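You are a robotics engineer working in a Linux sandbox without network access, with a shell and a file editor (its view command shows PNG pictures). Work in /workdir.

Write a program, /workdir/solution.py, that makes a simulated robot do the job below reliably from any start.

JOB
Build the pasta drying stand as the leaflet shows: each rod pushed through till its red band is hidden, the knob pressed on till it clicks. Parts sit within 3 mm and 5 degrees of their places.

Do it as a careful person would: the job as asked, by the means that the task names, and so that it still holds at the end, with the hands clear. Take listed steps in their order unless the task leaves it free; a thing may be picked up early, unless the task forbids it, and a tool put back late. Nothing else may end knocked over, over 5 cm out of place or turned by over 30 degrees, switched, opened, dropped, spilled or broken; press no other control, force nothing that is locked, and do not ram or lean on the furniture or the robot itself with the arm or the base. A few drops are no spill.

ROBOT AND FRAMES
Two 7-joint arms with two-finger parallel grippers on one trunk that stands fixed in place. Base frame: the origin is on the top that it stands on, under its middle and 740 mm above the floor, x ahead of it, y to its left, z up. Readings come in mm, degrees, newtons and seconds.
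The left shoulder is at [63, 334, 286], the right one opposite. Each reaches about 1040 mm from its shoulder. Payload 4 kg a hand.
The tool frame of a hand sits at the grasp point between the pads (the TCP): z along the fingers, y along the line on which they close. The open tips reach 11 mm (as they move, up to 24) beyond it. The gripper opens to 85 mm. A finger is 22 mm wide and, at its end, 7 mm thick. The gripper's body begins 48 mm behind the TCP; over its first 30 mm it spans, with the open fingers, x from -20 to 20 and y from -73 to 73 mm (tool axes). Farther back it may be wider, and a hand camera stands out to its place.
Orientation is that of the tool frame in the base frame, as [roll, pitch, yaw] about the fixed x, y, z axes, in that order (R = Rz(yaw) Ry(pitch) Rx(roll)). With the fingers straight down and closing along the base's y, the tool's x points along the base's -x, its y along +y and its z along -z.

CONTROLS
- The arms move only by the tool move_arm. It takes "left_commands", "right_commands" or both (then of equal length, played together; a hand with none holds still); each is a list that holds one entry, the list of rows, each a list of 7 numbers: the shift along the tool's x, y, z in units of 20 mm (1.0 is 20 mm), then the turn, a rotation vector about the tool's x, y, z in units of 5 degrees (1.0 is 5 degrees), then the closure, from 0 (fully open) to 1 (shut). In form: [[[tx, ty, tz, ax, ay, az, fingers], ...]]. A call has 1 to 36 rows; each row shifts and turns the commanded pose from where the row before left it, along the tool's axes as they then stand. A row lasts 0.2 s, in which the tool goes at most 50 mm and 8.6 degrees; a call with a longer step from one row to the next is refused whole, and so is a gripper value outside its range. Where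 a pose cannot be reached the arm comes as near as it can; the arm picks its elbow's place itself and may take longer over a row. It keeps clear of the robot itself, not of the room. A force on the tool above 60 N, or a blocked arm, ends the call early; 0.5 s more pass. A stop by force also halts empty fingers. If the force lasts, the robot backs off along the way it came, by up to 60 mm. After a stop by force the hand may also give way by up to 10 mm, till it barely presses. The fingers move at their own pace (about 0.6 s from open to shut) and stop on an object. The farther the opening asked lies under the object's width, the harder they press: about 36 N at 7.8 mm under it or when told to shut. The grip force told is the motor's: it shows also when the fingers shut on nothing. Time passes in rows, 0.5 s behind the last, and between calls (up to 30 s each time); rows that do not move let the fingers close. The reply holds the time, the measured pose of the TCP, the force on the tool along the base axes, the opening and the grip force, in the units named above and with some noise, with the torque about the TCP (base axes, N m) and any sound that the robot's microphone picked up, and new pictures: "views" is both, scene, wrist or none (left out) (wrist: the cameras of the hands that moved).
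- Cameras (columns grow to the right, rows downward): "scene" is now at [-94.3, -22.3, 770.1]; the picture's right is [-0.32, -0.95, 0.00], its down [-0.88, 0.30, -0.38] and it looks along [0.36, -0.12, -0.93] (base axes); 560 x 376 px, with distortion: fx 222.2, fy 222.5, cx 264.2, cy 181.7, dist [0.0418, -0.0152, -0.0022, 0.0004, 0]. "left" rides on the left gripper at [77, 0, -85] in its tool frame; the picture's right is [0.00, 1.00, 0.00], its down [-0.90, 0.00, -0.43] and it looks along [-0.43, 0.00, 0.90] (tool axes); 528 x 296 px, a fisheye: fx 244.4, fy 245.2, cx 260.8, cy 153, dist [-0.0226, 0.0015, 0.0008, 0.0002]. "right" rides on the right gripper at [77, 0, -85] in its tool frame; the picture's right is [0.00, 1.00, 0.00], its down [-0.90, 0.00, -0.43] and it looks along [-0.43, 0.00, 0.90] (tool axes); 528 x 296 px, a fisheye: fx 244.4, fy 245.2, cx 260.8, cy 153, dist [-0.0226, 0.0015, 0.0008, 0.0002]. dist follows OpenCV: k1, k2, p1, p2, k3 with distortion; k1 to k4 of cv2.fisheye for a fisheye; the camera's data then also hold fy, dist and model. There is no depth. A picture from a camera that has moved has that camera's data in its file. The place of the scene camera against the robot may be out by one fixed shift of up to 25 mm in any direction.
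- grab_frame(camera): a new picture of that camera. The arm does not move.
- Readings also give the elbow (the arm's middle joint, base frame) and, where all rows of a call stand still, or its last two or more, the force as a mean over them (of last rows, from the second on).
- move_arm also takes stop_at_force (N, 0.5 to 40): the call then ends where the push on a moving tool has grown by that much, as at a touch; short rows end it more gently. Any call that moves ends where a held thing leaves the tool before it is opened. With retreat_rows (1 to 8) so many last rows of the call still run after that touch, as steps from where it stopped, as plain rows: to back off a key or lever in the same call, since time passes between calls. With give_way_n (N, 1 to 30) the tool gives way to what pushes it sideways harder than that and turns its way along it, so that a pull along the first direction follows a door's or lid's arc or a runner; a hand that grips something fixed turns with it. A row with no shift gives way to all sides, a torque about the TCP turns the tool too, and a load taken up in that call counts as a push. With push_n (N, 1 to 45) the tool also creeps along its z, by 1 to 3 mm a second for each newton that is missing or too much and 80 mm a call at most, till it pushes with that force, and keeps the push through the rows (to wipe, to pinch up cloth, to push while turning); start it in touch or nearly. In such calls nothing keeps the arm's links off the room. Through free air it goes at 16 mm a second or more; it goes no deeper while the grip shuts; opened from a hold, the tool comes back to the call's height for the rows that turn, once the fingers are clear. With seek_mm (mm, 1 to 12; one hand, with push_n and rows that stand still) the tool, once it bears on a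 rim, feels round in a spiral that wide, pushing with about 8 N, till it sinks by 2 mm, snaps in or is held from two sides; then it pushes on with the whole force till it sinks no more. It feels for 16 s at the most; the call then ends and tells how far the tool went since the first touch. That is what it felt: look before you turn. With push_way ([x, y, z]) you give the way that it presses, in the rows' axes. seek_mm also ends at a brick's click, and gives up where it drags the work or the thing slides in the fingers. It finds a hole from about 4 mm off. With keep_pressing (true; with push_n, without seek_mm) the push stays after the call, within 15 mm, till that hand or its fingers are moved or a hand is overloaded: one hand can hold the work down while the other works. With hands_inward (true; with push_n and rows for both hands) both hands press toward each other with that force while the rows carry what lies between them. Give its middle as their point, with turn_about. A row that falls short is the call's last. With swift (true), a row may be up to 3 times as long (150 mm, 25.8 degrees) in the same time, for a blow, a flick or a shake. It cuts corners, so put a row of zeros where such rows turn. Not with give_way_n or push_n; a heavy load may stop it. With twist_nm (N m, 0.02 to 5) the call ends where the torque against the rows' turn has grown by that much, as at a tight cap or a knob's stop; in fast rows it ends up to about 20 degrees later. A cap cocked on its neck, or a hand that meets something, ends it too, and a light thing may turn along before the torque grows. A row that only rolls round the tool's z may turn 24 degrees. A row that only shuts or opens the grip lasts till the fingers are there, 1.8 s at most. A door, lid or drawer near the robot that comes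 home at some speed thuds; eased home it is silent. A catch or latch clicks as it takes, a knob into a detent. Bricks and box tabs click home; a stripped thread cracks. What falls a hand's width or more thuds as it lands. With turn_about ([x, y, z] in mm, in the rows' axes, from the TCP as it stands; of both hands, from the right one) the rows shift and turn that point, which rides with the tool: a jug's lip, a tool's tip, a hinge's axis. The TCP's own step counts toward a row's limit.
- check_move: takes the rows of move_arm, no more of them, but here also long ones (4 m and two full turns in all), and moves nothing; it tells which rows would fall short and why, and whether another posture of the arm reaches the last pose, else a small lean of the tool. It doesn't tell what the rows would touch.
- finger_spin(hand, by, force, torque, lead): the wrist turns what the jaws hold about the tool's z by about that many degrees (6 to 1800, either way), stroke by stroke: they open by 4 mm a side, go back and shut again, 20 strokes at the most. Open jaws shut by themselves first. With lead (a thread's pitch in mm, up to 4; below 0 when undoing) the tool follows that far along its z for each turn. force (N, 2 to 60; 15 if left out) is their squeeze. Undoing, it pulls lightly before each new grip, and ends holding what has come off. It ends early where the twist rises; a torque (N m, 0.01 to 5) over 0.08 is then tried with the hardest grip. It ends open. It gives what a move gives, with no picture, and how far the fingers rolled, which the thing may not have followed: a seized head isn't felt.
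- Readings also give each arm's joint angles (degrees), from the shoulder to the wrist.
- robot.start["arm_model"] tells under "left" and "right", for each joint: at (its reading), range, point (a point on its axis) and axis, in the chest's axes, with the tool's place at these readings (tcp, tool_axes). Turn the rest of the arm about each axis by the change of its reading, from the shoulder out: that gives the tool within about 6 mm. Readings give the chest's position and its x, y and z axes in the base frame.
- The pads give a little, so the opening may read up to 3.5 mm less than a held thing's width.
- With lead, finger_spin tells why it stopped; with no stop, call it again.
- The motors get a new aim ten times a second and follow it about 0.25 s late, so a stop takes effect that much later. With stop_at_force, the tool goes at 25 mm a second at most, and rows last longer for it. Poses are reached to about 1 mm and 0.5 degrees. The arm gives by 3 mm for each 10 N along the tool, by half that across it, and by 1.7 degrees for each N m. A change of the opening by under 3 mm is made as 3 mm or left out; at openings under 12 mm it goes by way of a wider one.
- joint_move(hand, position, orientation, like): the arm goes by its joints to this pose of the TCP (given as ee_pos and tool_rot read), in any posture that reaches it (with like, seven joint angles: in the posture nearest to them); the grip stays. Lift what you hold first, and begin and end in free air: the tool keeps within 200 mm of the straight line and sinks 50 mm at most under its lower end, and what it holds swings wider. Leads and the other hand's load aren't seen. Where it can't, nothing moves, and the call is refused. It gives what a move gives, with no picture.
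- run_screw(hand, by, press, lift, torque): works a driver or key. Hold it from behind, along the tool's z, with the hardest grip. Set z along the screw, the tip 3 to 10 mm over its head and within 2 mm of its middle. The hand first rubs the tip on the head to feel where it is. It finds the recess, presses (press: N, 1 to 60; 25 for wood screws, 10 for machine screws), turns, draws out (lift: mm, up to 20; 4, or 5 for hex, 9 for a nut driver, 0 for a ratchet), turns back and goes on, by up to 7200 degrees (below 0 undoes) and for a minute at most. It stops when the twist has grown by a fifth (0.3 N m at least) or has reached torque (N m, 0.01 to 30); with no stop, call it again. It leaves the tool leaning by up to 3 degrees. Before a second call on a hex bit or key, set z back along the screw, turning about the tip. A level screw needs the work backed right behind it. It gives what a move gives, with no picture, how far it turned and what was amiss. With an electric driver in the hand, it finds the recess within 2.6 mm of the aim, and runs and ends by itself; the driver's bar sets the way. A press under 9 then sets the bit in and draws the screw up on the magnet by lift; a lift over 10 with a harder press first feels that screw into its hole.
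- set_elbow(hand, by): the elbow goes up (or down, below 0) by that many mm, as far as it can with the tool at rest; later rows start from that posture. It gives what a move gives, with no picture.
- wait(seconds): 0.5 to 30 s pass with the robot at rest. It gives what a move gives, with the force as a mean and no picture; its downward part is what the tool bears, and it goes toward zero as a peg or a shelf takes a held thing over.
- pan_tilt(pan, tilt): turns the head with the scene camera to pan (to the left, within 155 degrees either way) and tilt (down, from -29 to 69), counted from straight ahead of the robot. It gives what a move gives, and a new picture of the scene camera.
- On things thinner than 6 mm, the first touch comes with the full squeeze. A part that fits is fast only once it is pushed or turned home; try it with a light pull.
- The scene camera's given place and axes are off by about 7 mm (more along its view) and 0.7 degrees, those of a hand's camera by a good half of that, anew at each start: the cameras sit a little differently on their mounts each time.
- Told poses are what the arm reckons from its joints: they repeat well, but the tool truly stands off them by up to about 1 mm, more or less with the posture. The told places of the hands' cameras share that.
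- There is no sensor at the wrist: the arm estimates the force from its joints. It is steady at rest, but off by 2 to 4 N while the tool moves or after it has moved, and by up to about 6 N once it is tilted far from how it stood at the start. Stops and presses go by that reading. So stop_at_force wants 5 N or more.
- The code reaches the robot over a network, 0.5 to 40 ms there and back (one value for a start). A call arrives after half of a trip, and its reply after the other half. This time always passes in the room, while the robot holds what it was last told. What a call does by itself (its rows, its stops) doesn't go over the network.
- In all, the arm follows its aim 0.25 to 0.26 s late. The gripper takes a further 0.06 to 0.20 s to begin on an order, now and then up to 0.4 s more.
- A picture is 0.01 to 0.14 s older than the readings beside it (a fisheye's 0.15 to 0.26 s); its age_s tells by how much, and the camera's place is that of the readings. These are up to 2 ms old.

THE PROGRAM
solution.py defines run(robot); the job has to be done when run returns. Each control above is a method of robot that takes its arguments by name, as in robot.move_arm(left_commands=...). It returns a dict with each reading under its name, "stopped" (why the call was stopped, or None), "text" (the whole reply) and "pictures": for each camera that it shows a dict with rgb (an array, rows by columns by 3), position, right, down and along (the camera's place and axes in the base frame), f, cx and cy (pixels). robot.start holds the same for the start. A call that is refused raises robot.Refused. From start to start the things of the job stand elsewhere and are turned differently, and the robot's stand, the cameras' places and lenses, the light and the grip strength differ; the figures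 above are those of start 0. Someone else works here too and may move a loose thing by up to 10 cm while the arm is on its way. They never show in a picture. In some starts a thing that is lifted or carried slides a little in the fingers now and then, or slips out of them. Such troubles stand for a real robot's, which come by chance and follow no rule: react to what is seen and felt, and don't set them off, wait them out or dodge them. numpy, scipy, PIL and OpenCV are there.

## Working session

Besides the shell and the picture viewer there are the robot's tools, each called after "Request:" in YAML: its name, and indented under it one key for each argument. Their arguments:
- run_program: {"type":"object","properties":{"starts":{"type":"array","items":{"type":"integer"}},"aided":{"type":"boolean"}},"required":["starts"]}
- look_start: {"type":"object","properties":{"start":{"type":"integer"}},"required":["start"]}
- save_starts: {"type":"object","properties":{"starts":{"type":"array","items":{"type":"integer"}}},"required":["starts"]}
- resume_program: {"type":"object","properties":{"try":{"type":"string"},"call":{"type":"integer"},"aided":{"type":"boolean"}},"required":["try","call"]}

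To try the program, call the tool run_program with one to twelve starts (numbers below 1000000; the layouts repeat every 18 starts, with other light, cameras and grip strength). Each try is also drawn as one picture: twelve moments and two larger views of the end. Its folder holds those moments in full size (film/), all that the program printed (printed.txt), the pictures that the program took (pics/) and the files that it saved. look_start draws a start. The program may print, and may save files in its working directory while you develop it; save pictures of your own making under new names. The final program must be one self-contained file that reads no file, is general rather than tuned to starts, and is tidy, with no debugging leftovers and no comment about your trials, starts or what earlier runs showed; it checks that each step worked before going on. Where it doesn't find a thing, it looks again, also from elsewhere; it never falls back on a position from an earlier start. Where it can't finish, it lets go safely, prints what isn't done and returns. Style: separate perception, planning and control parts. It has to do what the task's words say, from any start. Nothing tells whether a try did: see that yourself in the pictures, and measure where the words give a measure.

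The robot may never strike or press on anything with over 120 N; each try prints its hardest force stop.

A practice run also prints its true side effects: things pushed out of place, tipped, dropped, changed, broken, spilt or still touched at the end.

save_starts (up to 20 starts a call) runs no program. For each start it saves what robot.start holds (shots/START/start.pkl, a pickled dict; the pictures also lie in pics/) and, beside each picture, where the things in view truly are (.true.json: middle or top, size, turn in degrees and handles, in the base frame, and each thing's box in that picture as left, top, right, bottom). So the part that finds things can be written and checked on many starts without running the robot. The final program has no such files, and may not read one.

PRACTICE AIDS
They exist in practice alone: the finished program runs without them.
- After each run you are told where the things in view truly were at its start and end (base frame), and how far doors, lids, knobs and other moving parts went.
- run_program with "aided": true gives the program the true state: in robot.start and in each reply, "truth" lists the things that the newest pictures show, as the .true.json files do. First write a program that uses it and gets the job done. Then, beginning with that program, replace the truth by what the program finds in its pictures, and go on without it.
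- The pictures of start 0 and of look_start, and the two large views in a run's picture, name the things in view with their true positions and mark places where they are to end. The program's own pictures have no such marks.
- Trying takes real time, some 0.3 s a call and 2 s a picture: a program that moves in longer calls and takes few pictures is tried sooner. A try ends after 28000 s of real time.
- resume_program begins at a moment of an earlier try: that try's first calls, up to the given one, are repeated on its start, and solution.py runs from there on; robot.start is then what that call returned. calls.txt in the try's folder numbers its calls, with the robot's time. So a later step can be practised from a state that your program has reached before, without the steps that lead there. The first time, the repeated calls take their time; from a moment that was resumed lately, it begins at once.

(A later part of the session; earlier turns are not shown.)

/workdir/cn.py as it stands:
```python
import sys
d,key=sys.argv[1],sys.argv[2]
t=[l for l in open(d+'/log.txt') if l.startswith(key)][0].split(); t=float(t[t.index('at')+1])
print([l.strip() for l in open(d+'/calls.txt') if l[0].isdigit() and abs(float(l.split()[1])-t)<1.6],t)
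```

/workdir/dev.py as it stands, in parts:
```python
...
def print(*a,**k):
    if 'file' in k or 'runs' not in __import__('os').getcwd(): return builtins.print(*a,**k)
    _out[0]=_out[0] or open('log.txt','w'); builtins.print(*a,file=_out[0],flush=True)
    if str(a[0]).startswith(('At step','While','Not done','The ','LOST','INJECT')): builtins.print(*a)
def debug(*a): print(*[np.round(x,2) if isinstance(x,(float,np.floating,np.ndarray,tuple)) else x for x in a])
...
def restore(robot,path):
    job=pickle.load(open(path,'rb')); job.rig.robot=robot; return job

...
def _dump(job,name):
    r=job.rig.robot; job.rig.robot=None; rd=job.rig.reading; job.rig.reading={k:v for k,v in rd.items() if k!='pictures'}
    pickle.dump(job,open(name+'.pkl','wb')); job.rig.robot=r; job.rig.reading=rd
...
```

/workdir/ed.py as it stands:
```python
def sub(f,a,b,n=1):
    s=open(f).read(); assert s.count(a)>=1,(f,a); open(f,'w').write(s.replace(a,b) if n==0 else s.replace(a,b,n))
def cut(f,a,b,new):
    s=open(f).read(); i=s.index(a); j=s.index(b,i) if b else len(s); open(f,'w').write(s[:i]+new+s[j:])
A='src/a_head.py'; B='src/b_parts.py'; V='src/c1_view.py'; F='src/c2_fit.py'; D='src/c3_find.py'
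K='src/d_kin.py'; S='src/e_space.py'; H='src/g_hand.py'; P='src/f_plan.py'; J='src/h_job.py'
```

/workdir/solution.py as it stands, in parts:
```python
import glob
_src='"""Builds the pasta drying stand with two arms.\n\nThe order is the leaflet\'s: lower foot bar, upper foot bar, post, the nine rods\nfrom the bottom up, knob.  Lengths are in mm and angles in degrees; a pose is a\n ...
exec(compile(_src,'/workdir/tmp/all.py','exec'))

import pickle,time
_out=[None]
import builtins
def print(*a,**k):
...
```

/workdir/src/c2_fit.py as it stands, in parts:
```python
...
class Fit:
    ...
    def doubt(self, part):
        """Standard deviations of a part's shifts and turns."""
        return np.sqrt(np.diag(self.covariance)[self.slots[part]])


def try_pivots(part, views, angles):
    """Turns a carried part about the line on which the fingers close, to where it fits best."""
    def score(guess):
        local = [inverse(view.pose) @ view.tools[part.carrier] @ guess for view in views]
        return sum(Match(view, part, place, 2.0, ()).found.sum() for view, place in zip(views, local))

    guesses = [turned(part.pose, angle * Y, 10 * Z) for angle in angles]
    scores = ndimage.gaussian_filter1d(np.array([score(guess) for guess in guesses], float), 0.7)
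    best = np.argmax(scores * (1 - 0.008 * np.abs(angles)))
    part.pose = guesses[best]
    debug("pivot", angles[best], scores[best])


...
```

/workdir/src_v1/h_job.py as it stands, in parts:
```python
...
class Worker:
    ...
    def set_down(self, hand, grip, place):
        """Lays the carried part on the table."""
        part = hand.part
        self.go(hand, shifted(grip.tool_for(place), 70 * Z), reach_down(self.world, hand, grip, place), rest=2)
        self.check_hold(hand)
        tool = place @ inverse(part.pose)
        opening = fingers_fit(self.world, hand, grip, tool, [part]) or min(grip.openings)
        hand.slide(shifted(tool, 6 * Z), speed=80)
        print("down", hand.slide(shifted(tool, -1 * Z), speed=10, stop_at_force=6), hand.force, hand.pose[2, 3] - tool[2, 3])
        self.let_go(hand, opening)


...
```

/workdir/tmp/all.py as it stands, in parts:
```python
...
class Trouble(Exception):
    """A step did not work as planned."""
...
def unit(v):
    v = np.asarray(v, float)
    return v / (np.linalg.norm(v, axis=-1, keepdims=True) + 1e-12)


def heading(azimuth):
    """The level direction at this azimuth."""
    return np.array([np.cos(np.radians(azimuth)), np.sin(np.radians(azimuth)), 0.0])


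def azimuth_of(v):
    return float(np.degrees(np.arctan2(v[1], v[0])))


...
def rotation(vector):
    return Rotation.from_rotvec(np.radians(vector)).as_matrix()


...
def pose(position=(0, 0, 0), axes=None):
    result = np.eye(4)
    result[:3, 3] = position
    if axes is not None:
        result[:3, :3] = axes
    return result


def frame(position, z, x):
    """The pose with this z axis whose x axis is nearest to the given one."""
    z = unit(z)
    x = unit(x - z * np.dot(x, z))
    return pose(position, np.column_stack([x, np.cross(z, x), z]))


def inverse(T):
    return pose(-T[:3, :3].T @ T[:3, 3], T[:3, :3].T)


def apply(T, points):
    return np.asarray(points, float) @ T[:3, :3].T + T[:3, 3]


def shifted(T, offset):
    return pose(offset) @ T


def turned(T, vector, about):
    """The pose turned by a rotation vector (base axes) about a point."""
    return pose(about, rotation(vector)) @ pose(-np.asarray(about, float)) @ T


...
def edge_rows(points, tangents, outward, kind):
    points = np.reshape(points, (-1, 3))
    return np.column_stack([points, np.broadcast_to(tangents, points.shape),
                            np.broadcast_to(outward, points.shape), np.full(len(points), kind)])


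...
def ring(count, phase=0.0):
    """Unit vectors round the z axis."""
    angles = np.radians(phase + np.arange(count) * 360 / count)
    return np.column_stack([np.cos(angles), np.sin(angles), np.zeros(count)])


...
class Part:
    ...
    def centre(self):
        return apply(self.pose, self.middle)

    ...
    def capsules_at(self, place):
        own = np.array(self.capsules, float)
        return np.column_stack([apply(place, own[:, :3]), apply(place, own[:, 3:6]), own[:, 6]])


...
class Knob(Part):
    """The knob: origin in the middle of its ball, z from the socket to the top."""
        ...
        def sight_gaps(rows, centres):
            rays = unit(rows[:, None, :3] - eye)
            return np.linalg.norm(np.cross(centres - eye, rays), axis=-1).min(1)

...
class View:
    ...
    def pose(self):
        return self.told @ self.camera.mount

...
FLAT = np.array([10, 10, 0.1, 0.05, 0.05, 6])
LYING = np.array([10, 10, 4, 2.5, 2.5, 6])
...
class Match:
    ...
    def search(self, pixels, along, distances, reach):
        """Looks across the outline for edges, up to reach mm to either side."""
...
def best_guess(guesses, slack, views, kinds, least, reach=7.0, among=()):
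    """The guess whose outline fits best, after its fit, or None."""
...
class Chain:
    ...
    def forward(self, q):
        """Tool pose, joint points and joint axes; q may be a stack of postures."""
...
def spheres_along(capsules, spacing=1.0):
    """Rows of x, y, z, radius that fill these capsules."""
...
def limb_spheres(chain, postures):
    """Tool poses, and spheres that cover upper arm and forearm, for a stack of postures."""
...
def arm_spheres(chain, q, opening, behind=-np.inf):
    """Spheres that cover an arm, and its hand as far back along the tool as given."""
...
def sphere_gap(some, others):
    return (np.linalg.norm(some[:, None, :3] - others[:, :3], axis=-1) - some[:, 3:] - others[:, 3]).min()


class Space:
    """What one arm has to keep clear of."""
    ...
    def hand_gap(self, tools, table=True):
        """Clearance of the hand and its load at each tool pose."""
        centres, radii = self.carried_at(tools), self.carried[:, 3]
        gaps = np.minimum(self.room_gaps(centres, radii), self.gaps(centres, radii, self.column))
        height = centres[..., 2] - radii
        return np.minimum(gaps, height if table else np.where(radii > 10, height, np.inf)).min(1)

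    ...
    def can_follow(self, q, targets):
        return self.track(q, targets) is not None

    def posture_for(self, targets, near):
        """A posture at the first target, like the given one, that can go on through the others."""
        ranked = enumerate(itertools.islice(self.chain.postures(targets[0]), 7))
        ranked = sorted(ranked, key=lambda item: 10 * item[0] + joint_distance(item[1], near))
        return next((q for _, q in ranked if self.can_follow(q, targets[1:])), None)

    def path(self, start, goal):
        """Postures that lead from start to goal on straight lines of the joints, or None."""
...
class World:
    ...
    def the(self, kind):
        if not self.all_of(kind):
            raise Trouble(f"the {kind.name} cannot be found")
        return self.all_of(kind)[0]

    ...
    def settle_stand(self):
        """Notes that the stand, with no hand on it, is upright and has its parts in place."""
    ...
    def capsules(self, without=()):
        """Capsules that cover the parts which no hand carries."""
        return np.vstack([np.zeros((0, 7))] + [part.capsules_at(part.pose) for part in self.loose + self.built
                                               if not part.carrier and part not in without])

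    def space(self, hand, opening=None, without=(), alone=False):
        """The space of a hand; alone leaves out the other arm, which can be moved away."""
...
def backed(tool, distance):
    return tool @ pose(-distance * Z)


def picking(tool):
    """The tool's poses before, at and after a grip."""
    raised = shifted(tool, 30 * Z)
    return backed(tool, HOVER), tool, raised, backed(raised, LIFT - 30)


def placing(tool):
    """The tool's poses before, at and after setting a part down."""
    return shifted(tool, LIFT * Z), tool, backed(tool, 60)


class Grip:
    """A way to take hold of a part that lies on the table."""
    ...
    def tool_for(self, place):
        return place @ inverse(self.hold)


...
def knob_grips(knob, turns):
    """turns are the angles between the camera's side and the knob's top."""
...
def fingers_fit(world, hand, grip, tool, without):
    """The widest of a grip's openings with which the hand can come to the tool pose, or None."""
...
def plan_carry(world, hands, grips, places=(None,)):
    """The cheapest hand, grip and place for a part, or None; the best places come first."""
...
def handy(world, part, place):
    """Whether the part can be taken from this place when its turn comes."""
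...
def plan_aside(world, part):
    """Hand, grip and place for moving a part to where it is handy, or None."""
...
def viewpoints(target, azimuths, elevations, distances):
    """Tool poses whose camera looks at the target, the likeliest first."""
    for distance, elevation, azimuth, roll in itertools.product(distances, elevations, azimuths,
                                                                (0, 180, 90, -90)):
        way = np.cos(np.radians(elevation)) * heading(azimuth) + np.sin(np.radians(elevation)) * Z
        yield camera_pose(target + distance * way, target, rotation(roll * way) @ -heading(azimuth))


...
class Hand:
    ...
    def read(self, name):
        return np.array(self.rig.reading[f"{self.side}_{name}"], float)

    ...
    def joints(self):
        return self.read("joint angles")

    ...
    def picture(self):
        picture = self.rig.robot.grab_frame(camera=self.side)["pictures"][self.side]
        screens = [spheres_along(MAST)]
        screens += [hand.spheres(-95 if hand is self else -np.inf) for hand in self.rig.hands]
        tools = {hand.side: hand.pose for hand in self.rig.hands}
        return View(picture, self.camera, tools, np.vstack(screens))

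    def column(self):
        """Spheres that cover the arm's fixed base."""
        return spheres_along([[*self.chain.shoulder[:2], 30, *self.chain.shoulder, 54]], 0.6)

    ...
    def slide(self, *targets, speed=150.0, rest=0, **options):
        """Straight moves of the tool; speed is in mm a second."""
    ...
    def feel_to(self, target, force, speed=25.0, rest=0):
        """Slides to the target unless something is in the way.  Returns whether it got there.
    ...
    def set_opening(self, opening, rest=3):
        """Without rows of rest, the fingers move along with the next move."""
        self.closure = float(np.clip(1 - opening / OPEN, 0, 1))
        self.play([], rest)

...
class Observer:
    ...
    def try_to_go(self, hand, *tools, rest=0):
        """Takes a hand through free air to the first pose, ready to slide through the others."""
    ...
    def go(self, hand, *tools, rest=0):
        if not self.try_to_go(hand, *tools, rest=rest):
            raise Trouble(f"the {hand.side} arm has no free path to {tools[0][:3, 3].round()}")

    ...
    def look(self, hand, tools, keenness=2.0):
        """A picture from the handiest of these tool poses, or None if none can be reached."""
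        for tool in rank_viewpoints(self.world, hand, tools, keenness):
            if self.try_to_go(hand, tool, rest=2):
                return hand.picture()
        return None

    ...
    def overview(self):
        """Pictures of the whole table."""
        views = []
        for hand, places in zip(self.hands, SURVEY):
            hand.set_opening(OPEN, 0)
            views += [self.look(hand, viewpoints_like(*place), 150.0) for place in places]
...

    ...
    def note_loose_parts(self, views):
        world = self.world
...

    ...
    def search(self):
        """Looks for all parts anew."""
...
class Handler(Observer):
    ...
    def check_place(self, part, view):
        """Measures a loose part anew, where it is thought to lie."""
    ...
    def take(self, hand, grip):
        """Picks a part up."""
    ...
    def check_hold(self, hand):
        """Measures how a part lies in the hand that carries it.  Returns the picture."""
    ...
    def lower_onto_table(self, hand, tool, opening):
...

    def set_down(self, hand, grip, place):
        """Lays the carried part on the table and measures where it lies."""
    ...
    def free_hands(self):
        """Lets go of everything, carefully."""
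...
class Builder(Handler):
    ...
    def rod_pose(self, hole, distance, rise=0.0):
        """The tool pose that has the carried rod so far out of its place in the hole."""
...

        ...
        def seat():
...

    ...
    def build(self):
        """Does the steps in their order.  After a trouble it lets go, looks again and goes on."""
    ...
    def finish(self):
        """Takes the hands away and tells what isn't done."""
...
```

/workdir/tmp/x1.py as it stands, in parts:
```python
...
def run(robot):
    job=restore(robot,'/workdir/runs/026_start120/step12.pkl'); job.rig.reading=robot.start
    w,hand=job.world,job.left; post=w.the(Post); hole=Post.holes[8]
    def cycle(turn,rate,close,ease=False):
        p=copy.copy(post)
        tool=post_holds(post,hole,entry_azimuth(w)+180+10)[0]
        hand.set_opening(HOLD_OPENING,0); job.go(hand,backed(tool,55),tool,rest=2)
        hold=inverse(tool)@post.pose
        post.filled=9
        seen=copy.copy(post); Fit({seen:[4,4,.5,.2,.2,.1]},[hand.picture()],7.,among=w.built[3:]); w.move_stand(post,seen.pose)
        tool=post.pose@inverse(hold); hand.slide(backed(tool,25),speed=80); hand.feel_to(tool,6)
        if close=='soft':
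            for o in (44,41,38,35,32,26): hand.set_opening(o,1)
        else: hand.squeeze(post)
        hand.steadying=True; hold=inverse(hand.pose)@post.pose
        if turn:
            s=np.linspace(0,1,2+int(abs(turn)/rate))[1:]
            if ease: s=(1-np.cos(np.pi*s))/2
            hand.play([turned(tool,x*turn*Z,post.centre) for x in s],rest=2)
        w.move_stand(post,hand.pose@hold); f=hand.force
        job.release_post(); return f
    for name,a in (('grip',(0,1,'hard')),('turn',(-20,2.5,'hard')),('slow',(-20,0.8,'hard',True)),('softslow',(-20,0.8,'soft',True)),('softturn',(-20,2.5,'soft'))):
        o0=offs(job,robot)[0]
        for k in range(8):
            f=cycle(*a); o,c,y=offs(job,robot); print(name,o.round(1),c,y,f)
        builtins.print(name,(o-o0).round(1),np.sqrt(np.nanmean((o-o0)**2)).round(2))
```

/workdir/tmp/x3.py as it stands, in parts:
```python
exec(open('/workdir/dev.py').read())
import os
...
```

View /workdir/tmp/m.png

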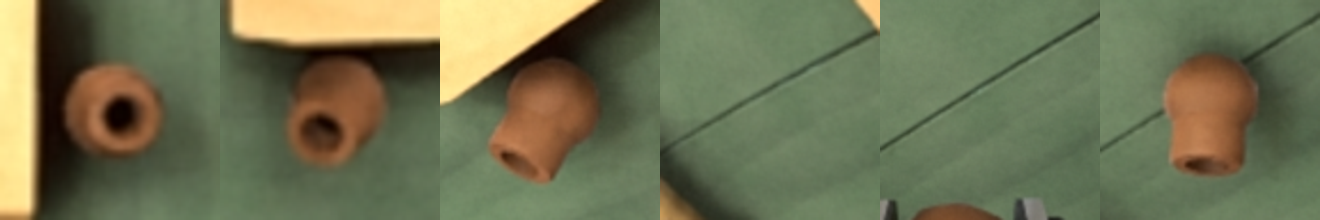

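```bash
cd /workdir && cat > tmp/e1.py <<'EOF'
from ed import *
sub(B,'RADIUS, NECK, DEPTH = 17.0, 12.5, 25.0','RADIUS, NECK, DEPTH, SOCKET = 17.0, 12.5, 25.0, 5.3')
sub(B,'''        return np.vstack([ball[sight_gaps(ball, stem) > self.NECK + 1.5],
                          neck[sight_gaps(neck, np.zeros((1, 3))) > self.RADIUS + 0.7]])
''','''        edges = [ball[sight_gaps(ball, stem) > self.NECK + 1.5],
                 neck[sight_gaps(neck, np.zeros((1, 3))) > self.RADIUS + 0.7]]
        if unit(eye + self.DEPTH * Z)[2] < -0.5:
            radial = ring(12)
            edges.append(edge_rows(self.SOCKET * radial - self.DEPTH * Z, np.cross(Z, radial), -radial, BROWN))
        return np.vstack(edges)
''')
sub(D,'''    knob = best_guess(guesses, [5, 5, 0.5, 6, 6, 25], views, {BROWN: 1.0}, 0.5, 5.0)
    return [knob] if knob else []
''','''    knob = best_guess(guesses, [5, 5, 0.5, 6, 6, 25], views, {BROWN: 1.0}, 0.3, 5.0)
    if knob:        # one that has rolled may rest on its ball with the neck in the air
        tops = [knob.pose[:3, 2], -Z, *(ring(8) - 0.6 * Z), *(ring(6) - 1.6 * Z)]
        guesses = [Knob(frame(knob.centre, top, Z + 0.1 * X)) for top in tops]
        knob = best_guess(guesses, [4, 4, 0.5, 15, 15, 15], views, {BROWN: 1.0}, 0.5, 5.0)
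    return [knob] if knob else []
''')
sub(D,'''    return FLAT if isinstance(part, Bar) else LYING
''','''    return FLAT if isinstance(part, Bar) else ROLLING if isinstance(part, Knob) else LYING
''')
sub(F,'''LOOSE = np.array([10, 10, 10, 8, 8, 8])''','''ROLLING = np.array([10, 10, 4, 20, 20, 8])''')
sub(F,'''FIXED = np.full(6, 1e-3)
''','')
cut(P,'def knob_grips(','def assembly_grips','''def knob_grips(knob, turns, lowest=-90):
    """turns are the angles between the camera's side and the knob's top.

    With the knob upright, the hand is to come from at least lowest degrees above the level.
    """
    top = knob.pose[:3, 2]
    tilt = np.degrees(np.arcsin(np.clip(top[2], -1, 1)))
    for turn, lean, roll in itertools.product(turns, (20, 10, 0, 28, -12, -22, 38, 50), (0, 12, -12, 22, -22)):
        way = 1 if abs(turn) < 90 else -1
        if lean + tilt > lowest:
            yield Grip(knob, knob.centre, heading(azimuth_of(top) + turn), way * lean, roll, (8, 14), (60, 52, 44),
                       0.3 * abs(lean + tilt - 15) + 0.6 * abs(roll) + 0.05 * abs(turn))


''')
sub(P,'knob_grips(part, (0, 180))','knob_grips(part, (0, 180), -5)')
sub(P,'''    axis = part.pose[:3, 2]
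    if abs(axis[2]) > 0.8:
        return frame(Knob.DEPTH * Z, Z, part.pose[:3, 0])
    flat = frame((0, 0, 0), axis * [1, 1, 0], part.pose[:3, 0])
''','''    axis = part.pose[:3, 2]
    level = heading(azimuth_of(axis))
    turn = unit(np.cross(axis, level)) * np.degrees(np.arccos(np.clip(axis @ level, -1, 1)))
    flat = pose(axes=rotation(turn) @ part.pose[:3, :3])
''')
cut(J,'    def put_aside(self, part):','    def put_back','''    def move(self, part):
        """Moves a part to where it is handy.  Returns whether there was a way."""
        plan = plan_aside(self.world, part)
        if plan:
            debug("aside", part.name, apply(plan[2], part.middle))
            self.take(*plan[:2])
            self.set_down(*plan)
        return bool(plan)

    def put_aside(self, part):
        """Moves a part; where it is hemmed in, one of its neighbours goes first."""
        if not (self.move(part) or any(map(self.move, neighbours(self.world, part))) and self.move(part)):
            raise Trouble(f"there is no way to move the {part.name}")

''')
sub(J,'''            if not handy(world, knob, knob.pose) and (plan := plan_aside(world, knob)):
                self.take(*plan[:2])
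                self.set_down(*plan)
''','''            if not handy(world, knob, knob.pose):
                self.move(knob)
''')
sub(J,'>= 7:','>= 12:')
cut(P,'def covered(','def plan_assembly','''def neighbours(world, part):
    """The loose parts that lie next to this one, the nearest first."""
    own = spheres_along(part.capsules_at(part.pose), 0)
    gaps = {other: sphere_gap(own, spheres_along(other.capsules_at(other.pose), 0))
            for other in world.loose if other is not part}
    return sorted((other for other in gaps if gaps[other] < 30), key=gaps.get)


def covered(world, part):
    """Whether another loose part lies across this one."""
    own = spheres_along(part.capsules_at(part.pose), 0)
    others = spheres_along(world.capsules(without=[part, *world.built]), 0)
    offsets = others[:, None, :3] - own[:, :3]
    return bool(((np.linalg.norm(offsets[..., :2], axis=-1) < others[:, 3:]) & (offsets[..., 2] > 5)).any())


''')
EOF
PYTHONPATH=. python3 tmp/e1.py; grep -n "LOOSE\|FIXED\|doubt" src/*.py; python3 cn.py runs/032_start129 "== step 12"; python3 cn.py runs/032_start139 "== step 12"
cat > tmp/x4.py <<'EOF'
exec(open('/workdir/dev.py').read())
import os
def tk(robot):
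    r=robot.grab_frame(camera='scene'); T=r['truth']; T=T['things'] if isinstance(T,dict) else T
    return [(x['centre'],x.get('yaw'),x.get('tilt')) for x in T if 'knob' in x['name']]
def run(robot):
    job=restore(robot,'/workdir/runs/032_start'+os.getcwd().split('start')[-1]+'/step12.pkl'); job.rig.reading=robot.start
    w=job.world; rng=np.random.default_rng(1); data=[]
    def show(tag):
        k=w.the(Knob); z=k.pose[:3,2]; builtins.print(tag,k.centre.round(1),round(azimuth_of(z)),round(np.degrees(np.arccos(z[2]))),round(float(k.rating),2),'| true',tk(robot),job.rig.reading['time'])
    for e in (30,55,80,90,45,70):
      try:
        k=w.the(Knob)
        plan=plan_carry(w,job.hands,[g for g in knob_grips(k,(0,180)) if -0.1<g.tool[:3,2]@k.pose[:3,2]<0.9 and g.cost<20 and (g.tool[:3,2]@k.pose[:3,2]>0.3 or e<50)])
        hand,g,_=plan; c=k.centre; ax=unit(np.cross(Z,k.pose[:3,2])); job.take(hand,g)
        for ee in range(e,0,-10):
            tool=turned(hand.origin,ee*ax,c)
            if job.try_to_go(hand,*placing(tool)) and w.space(hand,without=[k]).hand_gap(tool,False)>0: break
        job.lower_onto_table(hand,tool,60)
        views=job.overview(); job.note_loose_parts(views); show(f'found {ee}'); data.append((views,tk(robot)))
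        job.move(w.the(Knob)); show('  laid')
      except Exception as t: builtins.print('T',repr(t)); job.free_hands(); job.search()
    job.data=data; _dump(job,'knobs')
    job.build(); job.finish()
EOF
cp tmp/x4.py solution.py
```

```text
src/c2_fit.py:200:    def doubt(self, part):
['461 715.0 s move_arm', '462 716.5 s move_arm'] 716.5
['460 712.0 s move_arm', '461 713.5 s move_arm'] 713.5
```

Request:
resume_program:
  try: "032_start129"
  call: 462
  aided: true

```text
start 129: the program crashed; ended at 725 s after 4 calls; force stops 0; side effects: none; picture: runs/034_start129/film.png
truly, at the start (base frame, mm): lower foot bar middle [222.0, -181.0, 15.0], turned -70.0 degrees; upper foot bar middle [270.0, 72.0, 15.0], turned -7.0 degrees; drilled post middle [319.0, 162.0, 27.0], turned 90.0 degrees; drying rod middle [325.0, -657.0, 18.0], turned 180.0 degrees; drying rod middle [325.0, -627.0, 18.0], turned 180.0 degrees; drying rod middle [325.0, -598.0, 18.0], turned 180.0 degrees; drying rod middle [325.0, -569.0, 18.0], turned 180.0 degrees; drying rod middle [325.0, -541.0, 18.0], turned 180.0 degrees; drying rod middle [325.0, -512.0, 18.0], turned 180.0 degrees; drying rod middle [325.0, -483.0, 18.0], turned 180.0 degrees; drying rod middle [325.0, -454.0, 18.0], turned 180.0 degrees; drying rod middle [325.0, -425.0, 18.0], turned 180.0 degrees; acorn knob middle [367.0, -294.0, 17.0], turned -21.0 degrees
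truly, at the end (base frame, mm): lower foot bar middle [245.0, -80.0, 15.0], turned -28.0 degrees; upper foot bar middle [245.0, -81.0, 15.0], turned 62.0 degrees; drilled post middle [245.0, -80.0, 174.0], turned -30.0 degrees; drying rod middle [244.0, -80.0, 311.0], turned 130.0 degrees; drying rod middle [245.0, -81.0, 291.0], turned 110.0 degrees; drying rod middle [245.0, -81.0, 271.0], turned 90.0 degrees; drying rod middle [245.0, -81.0, 251.0], turned 70.0 degrees; drying rod middle [244.0, -80.0, 231.0], turned 50.0 degrees; drying rod middle [244.0, -80.0, 211.0], turned 30.0 degrees; drying rod middle [244.0, -80.0, 191.0], turned 10.0 degrees; drying rod middle [245.0, -80.0, 171.0], turned -10.0 degrees; drying rod middle [245.0, -80.0, 151.0], turned -30.0 degrees; acorn knob middle [367.0, -294.0, 17.0], turned -21.0 degrees
ion)
                         ~~~~~~~~~^^^^^^^
  File "/workdir/tmp/all.py", line 1887, in play
    reply = self.rig.call("move_arm", **{f"{self.side}_commands": [rows]}, **options)
  File "/workdir/tmp/all.py", line 2014, in call
    raise Trouble(f"the robot refused a move ({refusal})") from refusal
sol.Trouble: the robot refused a move (row 1 steps farther than a row can; nothing moved)

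During handling of the above exception, another exception occurred:

Traceback (most recent call last):
  File "/workdir/tmp/all.py", line 2012, in call
    self.reading = getattr(self.robot, control)(**arguments)
                   ~~~~~~~~~~~~~~~~~~~~~~~~~~~~^^^^^^^^^^^^^
Refused: row 1 steps farther than a row can; nothing moved

The above exception was the direct cause of the following exception:

Traceback (most recent call last):
  File "solution.py", line 22, in run
    except Exception as t: builtins.print('T',repr(t)); job.free_hands(); job.search()
                                                                          ~~~~~~~~~~^^
  File "/workdir/tmp/all.py", line 2153, in search
    views = self.overview()
  File "/workdir/tmp/all.py", line 2108, in overview
    views += [self.look(hand, viewpoints_like(*place), 150.0) for place in places]
              ~~~~~~~~~^^^^^^^^^^^^^^^^^^^^^^^^^^^^^^^^^^^^^^
  File "/workdir/tmp/all.py", line 2085, in look
    if self.try_to_go(hand, tool, rest=2):
       ~~~~~~~~~~~~~~^^^^^^^^^^^^^^^^^^^^
  File "/workdir/tmp/all.py", line 2062, in try_to_go
    hand.travel(space, route, tools, rest)
    ~~~~~~~~~~~^^^^^^^^^^^^^^^^^^^^^^^^^^^
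  File "/workdir/tmp/all.py", line 1980, in travel
    stopped = stopped or self.play(poses, rest)
                         ~~~~~~~~~^^^^^^^^^^^^^
  File "/workdir/tmp/all.py", line 1887, in play
    reply = self.rig.call("move_arm", **{f"{self.side}_commands": [rows]}, **options)
  File "/workdir/tmp/all.py", line 2014, in call
    raise Trouble(f"the robot refused a move ({refusal})") from refusal
sol.Trouble: the robot refused a move (row 1 steps farther than a row can; nothing moved)
```

```bash
cd /workdir && cat cn.py; grep "== step 12" runs/032_start129/log.txt runs/032_start139/log.txt; for s in 129 139; do t=$(grep "== step 12" runs/032_start$s/log.txt | tail -1 | awk '{print $6}'); grep " $t s" runs/032_start$s/calls.txt; done; python3 - <<'EOF'
import sys; sys.path.insert(0,'/workdir')
from ed import *
import os; os.chdir('/workdir')
cut(F,'\n    def doubt(self, part):','\n\ndef try_pivots','')
EOF
sed -n 190,204p src/c2_fit.py
```

```text
import sys
d,key=sys.argv[1],sys.argv[2]
t=[l for l in open(d+'/log.txt') if l.startswith(key)][0].split(); t=float(t[t.index('at')+1])
print([l.strip() for l in open(d+'/calls.txt') if l[0].isdigit() and abs(float(l.split()[1])-t)<1.6],t)
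runs/032_start129/log.txt:== step 12 done at 716.5 cpu 70
runs/032_start129/log.txt:== step 12 done at 725.1 cpu 71
runs/032_start139/log.txt:== step 12 done at 713.5 cpu 72
runs/032_start139/log.txt:== step 12 done at 722.1 cpu 73
465 725.1 s move_arm
466 725.1 s grab_frame
464 722.1 s move_arm
465 722.1 s grab_frame
                good = np.abs(self.linearise(match)[0]) < 0.9
                counts[:, 0] += np.bincount(match.kinds, minlength=len(KINDS))
                counts[:, 1] += np.bincount(match.kinds[match.found][good], minlength=len(KINDS))
        return counts

    def share(self, part, *kinds):
        """The share of a part's visible outline that lies on edges; low if little is visible."""
        shown, good = self.support[part][list(kinds) or slice(None)].sum(0)
        return good / (shown + 3)


def try_pivots(part, views, angles):
    """Turns a carried part about the line on which the fingers close, to where it fits best."""
    def score(guess):
        local = [inverse(view.pose) @ view.tools[part.carrier] @ guess for view in views]
```

Request:
resume_program:
  try: "032_start129"
  call: 466
  aided: true

```text
start 129: the program ran to its end; ended at 1257 s after 260 calls; force stops 0; side effects: none; picture: runs/035_start129/film.png
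truly, at the start (base frame, mm): lower foot bar middle [222.0, -181.0, 15.0], turned -70.0 degrees; upper foot bar middle [270.0, 72.0, 15.0], turned -7.0 degrees; drilled post middle [319.0, 162.0, 27.0], turned 90.0 degrees; drying rod middle [325.0, -657.0, 18.0], turned 180.0 degrees; drying rod middle [325.0, -627.0, 18.0], turned 180.0 degrees; drying rod middle [325.0, -598.0, 18.0], turned 180.0 degrees; drying rod middle [325.0, -569.0, 18.0], turned 180.0 degrees; drying rod middle [325.0, -541.0, 18.0], turned 180.0 degrees; drying rod middle [325.0, -512.0, 18.0], turned 180.0 degrees; drying rod middle [325.0, -483.0, 18.0], turned 180.0 degrees; drying rod middle [325.0, -454.0, 18.0], turned 180.0 degrees; drying rod middle [325.0, -425.0, 18.0], turned 180.0 degrees; acorn knob middle [367.0, -294.0, 17.0], turned -21.0 degrees
truly, at the end (base frame, mm): lower foot bar middle [245.0, -80.0, 15.0], turned -28.0 degrees; upper foot bar middle [245.0, -80.0, 15.0], turned 62.0 degrees; drilled post middle [245.0, -80.0, 174.0], turned -28.0 degrees; drying rod middle [245.0, -81.0, 311.0], turned 131.0 degrees; drying rod middle [245.0, -81.0, 291.0], turned 112.0 degrees; drying rod middle [245.0, -81.0, 271.0], turned 92.0 degrees; drying rod middle [245.0, -79.0, 251.0], turned 71.0 degrees; drying rod middle [245.0, -80.0, 231.0], turned 52.0 degrees; drying rod middle [246.0, -80.0, 211.0], turned 32.0 degrees; drying rod middle [246.0, -80.0, 191.0], turned 12.0 degrees; drying rod middle [245.0, -81.0, 171.0], turned -8.0 degrees; drying rod middle [245.0, -80.0, 151.0], turned -28.0 degrees; acorn knob middle [245.0, -80.0, 353.0], turned 35.0 degrees; brood frame middle [235.0, 711.0, 65.0], turned 90.0 degrees
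found 10 [ 373.6 -291.9   16.9] 156 84 0.96 | true [([378.0, -293.0, 16.0], 37.0, 76)] 789.6
T Trouble('the fingers met something at the knob')
T TypeError('cannot unpack non-iterable NoneType object')
T TypeError('cannot unpack non-iterable NoneType object')
T TypeError('cannot unpack non-iterable NoneType object')
found 25 [ 398.3 -273.7   16.8] 136 77 0.78 | true [([402.0, -276.0, 16.0], 52.0, 76)] 998.8
  laid [ 439.9 -283.9   17. ] 144 76 0.78 | true [([443.0, -287.0, 16.0], 48.0, 76)] 1024.8
T TypeError('cannot unpack non-iterable NoneType object')
The stand is built.
```

```bash
cd /workdir && ls runs | tail -3 && grep -v -E "swing|HEARD|^found" runs/035_start129/log.txt | cut -c1-200 | sed 's/the force on the tool changed.*tool got/F/' | head -40
```

```text
033_start131
034_start129
035_start129
take knob left [ 362. -293.   17.] 4.76 60 725.1
check knob [ 1.93 -0.85 -0.24] 39/46
aside knob [ 384. -306.   17.]
take knob left [ 374. -292.   17.] 2.31 60 789.6
check knob [1.52 0.16 0.03] 33/44
  stop left stopped in row 4 (left hand): the arm was blocked (forearm on something outside); the commanded pose is now the measured one 15.08 1.17 [ 0.1 -0.7  0.8] 60.0 805.0
  stop left stopped in row 13 (left hand): the arm was blocked (forearm on something outside); the commanded pose is now the measured one 27.86 1.92 [-0.2  1.6  0.8] 60.0 808.0
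  stop left stopped in row 6 (left hand): the arm was blocked (forearm on something outside); the commanded pose is now the measured one 26.46 2.19 [-0.4  0.4  2.1] 60.0 809.8
  stop left stopped in row 3 (left hand): the arm was blocked (upper arm on something outside); the commanded pose is now the measured one 14.32 2.39 [-0.7 -0.4 -0.6] 60.0 811.0
feet [-2.6  -0.4  -0.    0.   -0.01  1.7 ] 0.87
feet [-0.01 -0.13  0.    0.01 -0.01 -0.  ] 0.85
feet [ 0.07 -0.13  0.    0.   -0.01  0.03] 0.87
feet [-0.16  0.36  0.    0.01 -0.01  0.02] 0.85
take knob right [ 374. -292.   17.] 7.55 60 926.0
check knob [ 0.4   0.62 -0.13] 47/48
aside knob [ 444. -270.   17.]
take knob right [ 398. -274.   17.] 0.56 60 998.8
check knob [0.35 0.77 0.06] 42/44
check knob [ -4.14 -13.87  -0.03] 31/40
feet [ 0.24 -0.16  0.    0.   -0.01 -0.  ] 0.85
feet [-0.02  0.29  0.    0.    0.   -0.01] 0.86
take knob right [ 439. -285.   17.] 0.83 60 1087.8
check knob [ 0.46  0.84 -0.07] 44/44
 view [162.53  87.06  54.06]
 view [  8.35 183.04  52.57]
pivot 0 57.9
 line [ 0.79 -0.12 -0.64  2.29  0.88 -0.57] [-1.01 -1.36 34.79 -0.03  0.63  0.  ] ['82/106', '85/144 0/18']
  gap [28.18]
 line [ 0.18 -0.02 -0.13  0.39 -0.09 -0.18] [-0.41  0.55 20.01  0.03  0.03 -0.  ] ['115/146', '115/186 0/18']
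  gap [28.]
 on pin 5.81 [-2.8 -2.9 -3.9]
  press 2 3.3 -1.19
  press 4 9.1 -1.39
  press 6 14.3 -1.59
  press 8 17.2 -2.69
== step 13 done at 1144.8 cpu 37
rods [-0.1   2.6   5.53  3.51  2.07  0.82 -0.89 -0.92 -0.16] ['92/106 28/28', '124/137 28/28', '133/147 28/28', '137/149 24/26', '127/145 20/23 0/1', '127/140 28/28 0/3', '128/139 28/28 0/5', '135/144
shift right [246.07 -82.41 171.32] -2.6 1.0 29 [-0.49  0.07 -0.87]
  settle 0.04
shift right [248.95 -80.87 191.31] -5.53 1.0 29 [-0.49 -0.11 -0.87]
```

```bash
cd /workdir && awk '$1>786 && $1<816' runs/035_start129/joints.txt | cut -c1-175; grep -B3 -A3 "check knob \[1.52" runs/035_start129/log.txt | cut -c1-100; cat > tmp/d1.py <<'EOF'
exec(open('dev.py').read())
import re
job=restore(None,'runs/032_start129/step12.pkl'); w=job.world; hand=job.left
w.settle_stand()
caps=w.capsules(without=w.loose)
for l in open('runs/035_start129/joints.txt'):
    t=float(l.split()[0])
    if 745<t<812:
        a=[eval(x) for x in re.findall(r'\[.*?\]',l)]; q=np.array(a[1]); qr=np.array(a[3])
        sp=Space(hand.chain,caps,w.ground,60)
        _,c,r=limb_spheres(hand.chain,q[None]); g=sp.gaps(c,r,caps)[0]
        print(t,'limb',g.min().round(),g.argmin(),c[0,g.argmin()].round(),'hand',sp.hand_gap(hand.chain.forward(q)[0],False).round(),'other',round(sphere_gap(arm_spheres(hand.chain,q,60),np.vstack([arm_spheres(job.right.chain,qr,85),job.right.column()]))),hand.chain.forward(q)[1][[3,5]].round().tolist())
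EOF
python3 tmp/d1.py | tail -14
```

```text
789.6 [331.7, 224.6, 267.7] [2.7, -3.8, -15.7, 118.1, -2.7, 59.1, -17.2] [329.7, -429.6, 269.4] [-0.8, -3.5, 20.5, 117.3, -0.5, 62.2, 21.6] 85.2 85.2 
794.6 [331.8, 224.6, 267.8] [2.7, -3.8, -15.7, 118.2, -2.7, 59.0, -17.2] [468.6, -495.2, 239.6] [-5.9, 22.1, 23.0, 93.1, -9.2, 66.9, 9.0] 85.2 85.2 
798.8 [467.2, -263.3, 543.7] [37.2, 26.7, -34.6, 54.6, 24.0, 50.9, 34.1] [468.3, -495.1, 240.1] [-5.9, 22.0, 23.0, 93.2, -9.1, 66.7, 9.0] 85.2 85.2 
802.5 [357.0, -296.7, 113.7] [68.6, 63.6, -1.4, 36.4, 11.4, 79.3, 92.7] [468.3, -495.0, 240.1] [-5.9, 22.0, 23.0, 93.2, -9.1, 66.7, 9.0] 85.2 85.2 
803.4 [357.1, -296.6, 114.2] [68.6, 63.5, -1.4, 36.4, 11.4, 79.3, 92.7] [468.3, -495.0, 240.1] [-5.9, 22.0, 23.0, 93.2, -9.1, 66.7, 9.0] 85.2 85.2 
805.0 [372.7, -299.9, 88.5] [65.4, 76.9, -3.2, 10.5, 8.1, 96.6, 96.9] [468.5, -495.0, 240.3] [-5.9, 22.0, 23.0, 93.2, -9.1, 66.7, 9.0] 60.0 85.2 stopped in row 4 (left hand): 
808.0 [377.0, -300.6, 52.5] [64.7, 76.0, -3.7, 19.0, 8.1, 88.0, 96.4] [468.5, -495.0, 240.2] [-5.9, 22.0, 23.0, 93.2, -9.1, 66.7, 9.0] 60.0 85.2 stopped in row 13 (left hand):
809.8 [376.7, -301.4, 50.8] [64.5, 75.7, -3.9, 20.2, 8.0, 86.9, 96.2] [468.5, -495.0, 240.2] [-5.9, 22.0, 23.0, 93.2, -9.1, 66.7, 9.0] 60.0 85.2 stopped in row 6 (left hand): 
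811.0 [375.8, -304.6, 101.7] [65.1, 76.3, -3.6, 9.4, 7.9, 96.8, 97.2] [468.5, -495.0, 240.2] [-5.9, 22.0, 23.0, 93.2, -9.1, 66.7, 9.0] 60.0 85.2 stopped in row 3 (left hand): 
814.7 [534.3, 318.9, 272.8] [20.8, 32.7, 8.3, 74.2, 19.3, 86.4, 155.6] [468.5, -494.9, 240.2] [-5.9, 22.0, 23.0, 93.2, -9.1, 66.7, 9.0] 60.0 85.2 
aside knob [ 384. -306.   17.]
take knob left [ 374. -292.   17.] 2.31 60 789.6
  swing left [69. 64.  0. 36. 10. 79. 93.] None
check knob [1.52 0.16 0.03] 33/44
  stop left stopped in row 4 (left hand): the arm was blocked (forearm on something outside); the co
  stop left stopped in row 13 (left hand): the arm was blocked (forearm on something outside); the c
  stop left stopped in row 6 (left hand): the arm was blocked (forearm on something outside); the co
771.7 limb 264.0 0 [ 55. 336. 370.] hand [123.] other 470 [[31.0, 337.0, 705.0], [301.0, 242.0, 575.0]]
776.6 limb 264.0 0 [ 55. 336. 370.] hand [124.] other 490 [[31.0, 337.0, 705.0], [301.0, 243.0, 575.0]]
781.0 limb 264.0 0 [ 55. 336. 370.] hand [124.] other 499 [[31.0, 337.0, 705.0], [301.0, 243.0, 575.0]]
781.9 limb 264.0 0 [ 55. 336. 370.] hand [124.] other 499 [[31.0, 337.0, 705.0], [301.0, 243.0, 575.0]]
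785.7 limb 264.0 0 [ 55. 336. 370.] hand [124.] other 418 [[31.0, 337.0, 705.0], [301.0, 243.0, 575.0]]
789.6 limb 264.0 0 [ 55. 336. 370.] hand [124.] other 505 [[31.0, 337.0, 705.0], [301.0, 243.0, 575.0]]
794.6 limb 264.0 0 [ 55. 336. 370.] hand [124.] other 497 [[31.0, 337.0, 705.0], [301.0, 243.0, 575.0]]
798.8 limb 224.0 1 [117. 294. 422.] hand [226.] other 93 [[212.0, 223.0, 663.0], [333.0, -59.0, 733.0]]
802.5 limb 59.0 3 [159.  93. 413.] hand [42.] other 74 [[203.0, -19.0, 473.0], [305.0, -311.0, 419.0]]
803.4 limb 59.0 3 [158.  93. 414.] hand [42.] other 73 [[202.0, -19.0, 474.0], [305.0, -311.0, 420.0]]
805.0 limb -5.0 6 [260. -98. 384.] hand [69.] other 105 [[235.0, -40.0, 382.0], [357.0, -330.0, 396.0]]
808.0 limb -6.0 6 [264. -95. 383.] hand [63.] other 110 [[239.0, -37.0, 388.0], [361.0, -326.0, 361.0]]
809.8 limb -5.0 6 [265. -93. 384.] hand [60.] other 111 [[240.0, -36.0, 390.0], [362.0, -324.0, 359.0]]
811.0 limb 1.0 6 [262. -96. 391.] hand [71.] other 106 [[237.0, -39.0, 386.0], [360.0, -327.0, 410.0]]
```

```bash
cd /workdir && cat > tmp/e1.py <<'EOF'
from ed import *
sub(P,'0.1 * max(0, 45 - abs(first[3]))','0.4 * max(0, 55 - abs(first[3]))')
sub(H,'''        for _ in range(2):
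            if not self.slide(target, speed=speed, rest=rest, stop_at_force=force):
                return True
        return separation''','''        for _ in range(2):
            stopped = self.slide(target, speed=speed, rest=rest, stop_at_force=force)
            if not stopped or "blocked" in stopped:
                return not stopped
        return separation''')
sub(J,'''    def park(self, hand, needed):''','''    def get_ready(self, hand, *tools):
        """After the aim has changed: goes to the first pose anew unless the arm can slide through the others."""
        if not self.world.space(hand).can_follow(hand.joints, tools[1:]):
            debug("not ready", hand.side)
            self.go(hand, *tools, rest=2)

    def park(self, hand, needed):''')
sub(J,'''        self.check_place(part, hand.picture())
        tool = hand.origin = grip.tool
        hand.set_opening(grip.opening, 0)
        hand.slide(backed(tool, 14 + part.width), speed=80, rest=1)
        if not hand.feel_to(tool, 7):
''','''        tool, centre = grip.tool, part.centre
        self.check_place(part, hand.picture())
        # A ball fits the fingers any way round.
        tool = hand.origin = shifted(tool, part.centre - centre) if isinstance(part, Knob) else grip.tool
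        self.get_ready(hand, *picking(tool))
        hand.set_opening(grip.opening, 0)
        if hand.slide(backed(tool, 14 + part.width), speed=80, rest=1) or not hand.feel_to(tool, 7):
''')
sub(J,'part.pose, part.carrier, hand.part = grip.hold, hand.side, part','part.pose, part.carrier, hand.part = inverse(tool) @ part.pose, hand.side, part')
sub(J,'''        self.go(hand, *placing(place @ inverse(part.pose)), rest=2)
        self.check_hold(hand)
        tool = place @ inverse(part.pose)
''','''        self.go(hand, *placing(grip.tool_for(place)), rest=2)
        self.check_hold(hand)
        tool = grip.tool_for(place) if isinstance(part, Knob) else place @ inverse(part.pose)
        self.get_ready(hand, *placing(tool))
''')
sub(J,'''        part.pose = place
        self.check_place''','''        self.check_place''')
sub(J,'''        self.lower_onto_table(hand, tool, fingers_fit(self.world, hand, grip, tool, [part]) or min(grip.openings))
''','''        opening = fingers_fit(self.world, hand, grip, tool, [part]) or min(grip.openings)
        self.lower_onto_table(hand, tool, opening)
        part.pose = place
''')
sub(J,'''            space = self.world.space(hand, without=[part, *slack])
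            debug("  gap", space.hand_gap(tool))
            if space.hand_gap(tool)[0] < -3 or''','''            self.get_ready(hand, *placing(tool))
            space = self.world.space(hand, without=[part, *slack])
            debug("  gap", space.hand_gap(tool))
            if space.hand_gap(tool)[0] < -3 or''')
sub(J,'''        hand.slide(backed(tool, 25), speed=80)
        if not hand.feel_to(tool, 6):
            hand.slide(backed(tool, 55))''','''        self.get_ready(hand, backed(tool, 55), tool)
        if hand.slide(backed(tool, 25), speed=80) or not hand.feel_to(tool, 6):
            hand.slide(backed(tool, 55))''')
sub(J,'''        hand.slide(backed(tool, 28), speed=80, rest=1)
        if hand.feel_to(tool, 6, rest=2):''','''        if not hand.slide(backed(tool, 28), speed=80, rest=1) and hand.feel_to(tool, 6, rest=2):''')
sub(J,'''            seen = self.measure_rod(views, 5.0)
''','''            seen = self.measure_rod(views, 5.0)
            if seen:
                self.get_ready(hand, *self.rod_way(hole))
''')
sub(J,'''        self.go(self.right, *(self.rod_pose(hole, *place) for place in ((215, 42), (200, 0), (-8, 0), (0, 80))),
                rest=2)
''','''        self.go(self.right, *self.rod_way(hole), rest=2)
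''')
sub(J,'''                hand.slide(self.rod_pose(hole, 215, 42), speed=100, rest=2)''','''                hand.slide(self.rod_way(hole)[0], speed=100, rest=2)''')
sub(J,'''    def measure_rod(self, views, reach):''','''    def rod_way(self, hole):
        """The tool's poses: before the hole and above it, level with it, through it, and away."""
        return [self.rod_pose(hole, *place) for place in ((215, 42), (200, 0), (-8, 0), (0, 80))]

    def measure_rod(self, views, reach):''')
sub(J,'''        self.go(hand, *placing(place @ inverse(knob.pose)), rest=2)
        for _ in range(3):
            hand.slide(shifted(seat()''','''        space = world.space(hand, without=[knob, post], alone=True)
        ways = (placing(place @ pose(axes=rotation(turn * Z)) @ inverse(knob.pose))
                for turn in sorted(range(-180, 180, 15), key=abs))
        if not any(space.hand_gap(way).min() > 0 and self.try_to_go(hand, *way, rest=2) for way in ways):
            raise Trouble("the knob cannot be brought to the post as it is held")
        for _ in range(3):
            hand.slide(shifted(seat()''')
EOF
PYTHONPATH=. python3 tmp/e1.py; python3 cn.py runs/032_start139 "== step 2"; cat > tmp/x4.py <<'EOF'
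exec(open('/workdir/dev.py').read())
import os
def tk(robot):
    r=robot.grab_frame(camera='left'); T=r['truth']; T=T['things'] if isinstance(T,dict) else T
    return [(x['centre'],x.get('yaw'),x.get('tilt')) for x in T if 'knob' in x['name']]
def run(robot):
    job=restore(robot,'/workdir/runs/032_start'+os.getcwd().split('start')[-1]+'/step2.pkl'); job.rig.reading=robot.start
    w=job.world; data=[]
    def show(tag):
        k=w.the(Knob); z=k.pose[:3,2]; builtins.print(tag,apply(k.pose,-4*Z).round(1),round(azimuth_of(z)),round(np.degrees(np.arccos(z[2]))),round(float(k.rating),2),'| true',tk(robot),job.rig.reading['time'])
    for e in (40,60,80,90,50,70):
      try:
        k=w.the(Knob); c=k.centre; top=k.pose[:3,2]; ax=unit(np.cross(Z,top)); ee=e+np.degrees(np.arcsin(top[2])); level=heading(azimuth_of(top))
        best=None
        for turn in (0,180):
          for lean in (-22,-35,-45):
            g=Grip(k,c,heading(azimuth_of(top)+turn),(1 if turn==0 else -1)*lean,0,(8,14),(60,52,44),0)
            plan=plan_carry(w,job.hands,[g]); tool=turned(g.tool,ee*ax,c)
            if plan and not best and w.space(plan[0],60,[k],True).hand_gap(tool,False)>0 and w.space(plan[0],60,[k],True).posture_for(placing(tool),g.posture) is not None: best=plan
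        if not best: builtins.print('none',e); job.move(k); continue
        hand,g,_=best; job.take(hand,g); tool=turned(hand.origin,ee*ax,c); job.go(hand,*placing(tool))
        job.lower_onto_table(hand,tool,60)
        views=job.overview(); job.note_loose_parts(views); job.look(job.left,viewpoints(c,(0,90,-90,180),(80,),(260,))); show(f'found {e}'); data.append((views,tk(robot)))
        builtins.print('  moved',job.move(w.the(Knob))); show('  laid')
      except Exception as t: builtins.print('T',repr(t)); job.free_hands(); job.search()
    job.data=data; _dump(job,'knobs')
EOF
cp tmp/x4.py solution.py
```

```text
['46 115.2 s move_arm'] 115.2
```

Request:
resume_program:
  try: "032_start139"
  call: 46
  aided: true

```text
start 139: the program ran to its end; ended at 381 s after 157 calls; force stops 0; side effects: none; picture: runs/036_start139/film.png
truly, at the start (base frame, mm): lower foot bar middle [178.0, 75.0, 15.0], turned -73.0 degrees; upper foot bar middle [408.0, 107.0, 15.0], turned -75.0 degrees; drilled post middle [269.0, 412.0, 27.0], turned 90.0 degrees; drying rod middle [275.0, -407.0, 18.0], turned 180.0 degrees; drying rod middle [275.0, -377.0, 18.0], turned 180.0 degrees; drying rod middle [275.0, -348.0, 18.0], turned 180.0 degrees; drying rod middle [225.0, -510.0, 6.0], turned -160.0 degrees; drying rod middle [275.0, -291.0, 18.0], turned 180.0 degrees; drying rod middle [275.0, -262.0, 18.0], turned 180.0 degrees; drying rod middle [275.0, -233.0, 18.0], turned 180.0 degrees; drying rod middle [275.0, -204.0, 18.0], turned 180.0 degrees; drying rod middle [275.0, -138.0, 6.0], turned 4.0 degrees; acorn knob middle [351.0, 479.0, 17.0], turned -51.0 degrees
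truly, at the end (base frame, mm): lower foot bar middle [298.0, 17.0, 15.0], turned 139.0 degrees; upper foot bar middle [298.0, 17.0, 15.0], turned -130.0 degrees; drilled post middle [269.0, 412.0, 27.0], turned 90.0 degrees; drying rod middle [275.0, -407.0, 18.0], turned 180.0 degrees; drying rod middle [275.0, -377.0, 18.0], turned 180.0 degrees; drying rod middle [275.0, -348.0, 18.0], turned 180.0 degrees; drying rod middle [225.0, -510.0, 6.0], turned -160.0 degrees; drying rod middle [275.0, -291.0, 18.0], turned 180.0 degrees; drying rod middle [275.0, -262.0, 18.0], turned 180.0 degrees; drying rod middle [275.0, -233.0, 18.0], turned 180.0 degrees; drying rod middle [275.0, -204.0, 18.0], turned 180.0 degrees; drying rod middle [275.0, -138.0, 6.0], turned 4.0 degrees; acorn knob middle [408.0, 488.0, 16.0], turned -37.0 degrees
found 40 [374.9 466.3  15.9] 118 75 0.77 | true [([373.0, 467.0, 16.0], -4.0, 76)] 189.3
  moved True
  laid [379.5 492.1  15.8] 116 74 0.77 | true [([377.0, 492.0, 16.0], -4.0, 76)] 209.8
none 60
none 80
none 90
found 50 [405.6 465.5  16.1] 97 79 0.66 | true [([404.0, 466.0, 17.0], -4.0, 79)] 337.6
  moved True
  laid [405.2 486.7  15.9] 101 75 0.66 | true [([403.0, 487.0, 16.0], -19.0, 76)] 360.1
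none 70
```

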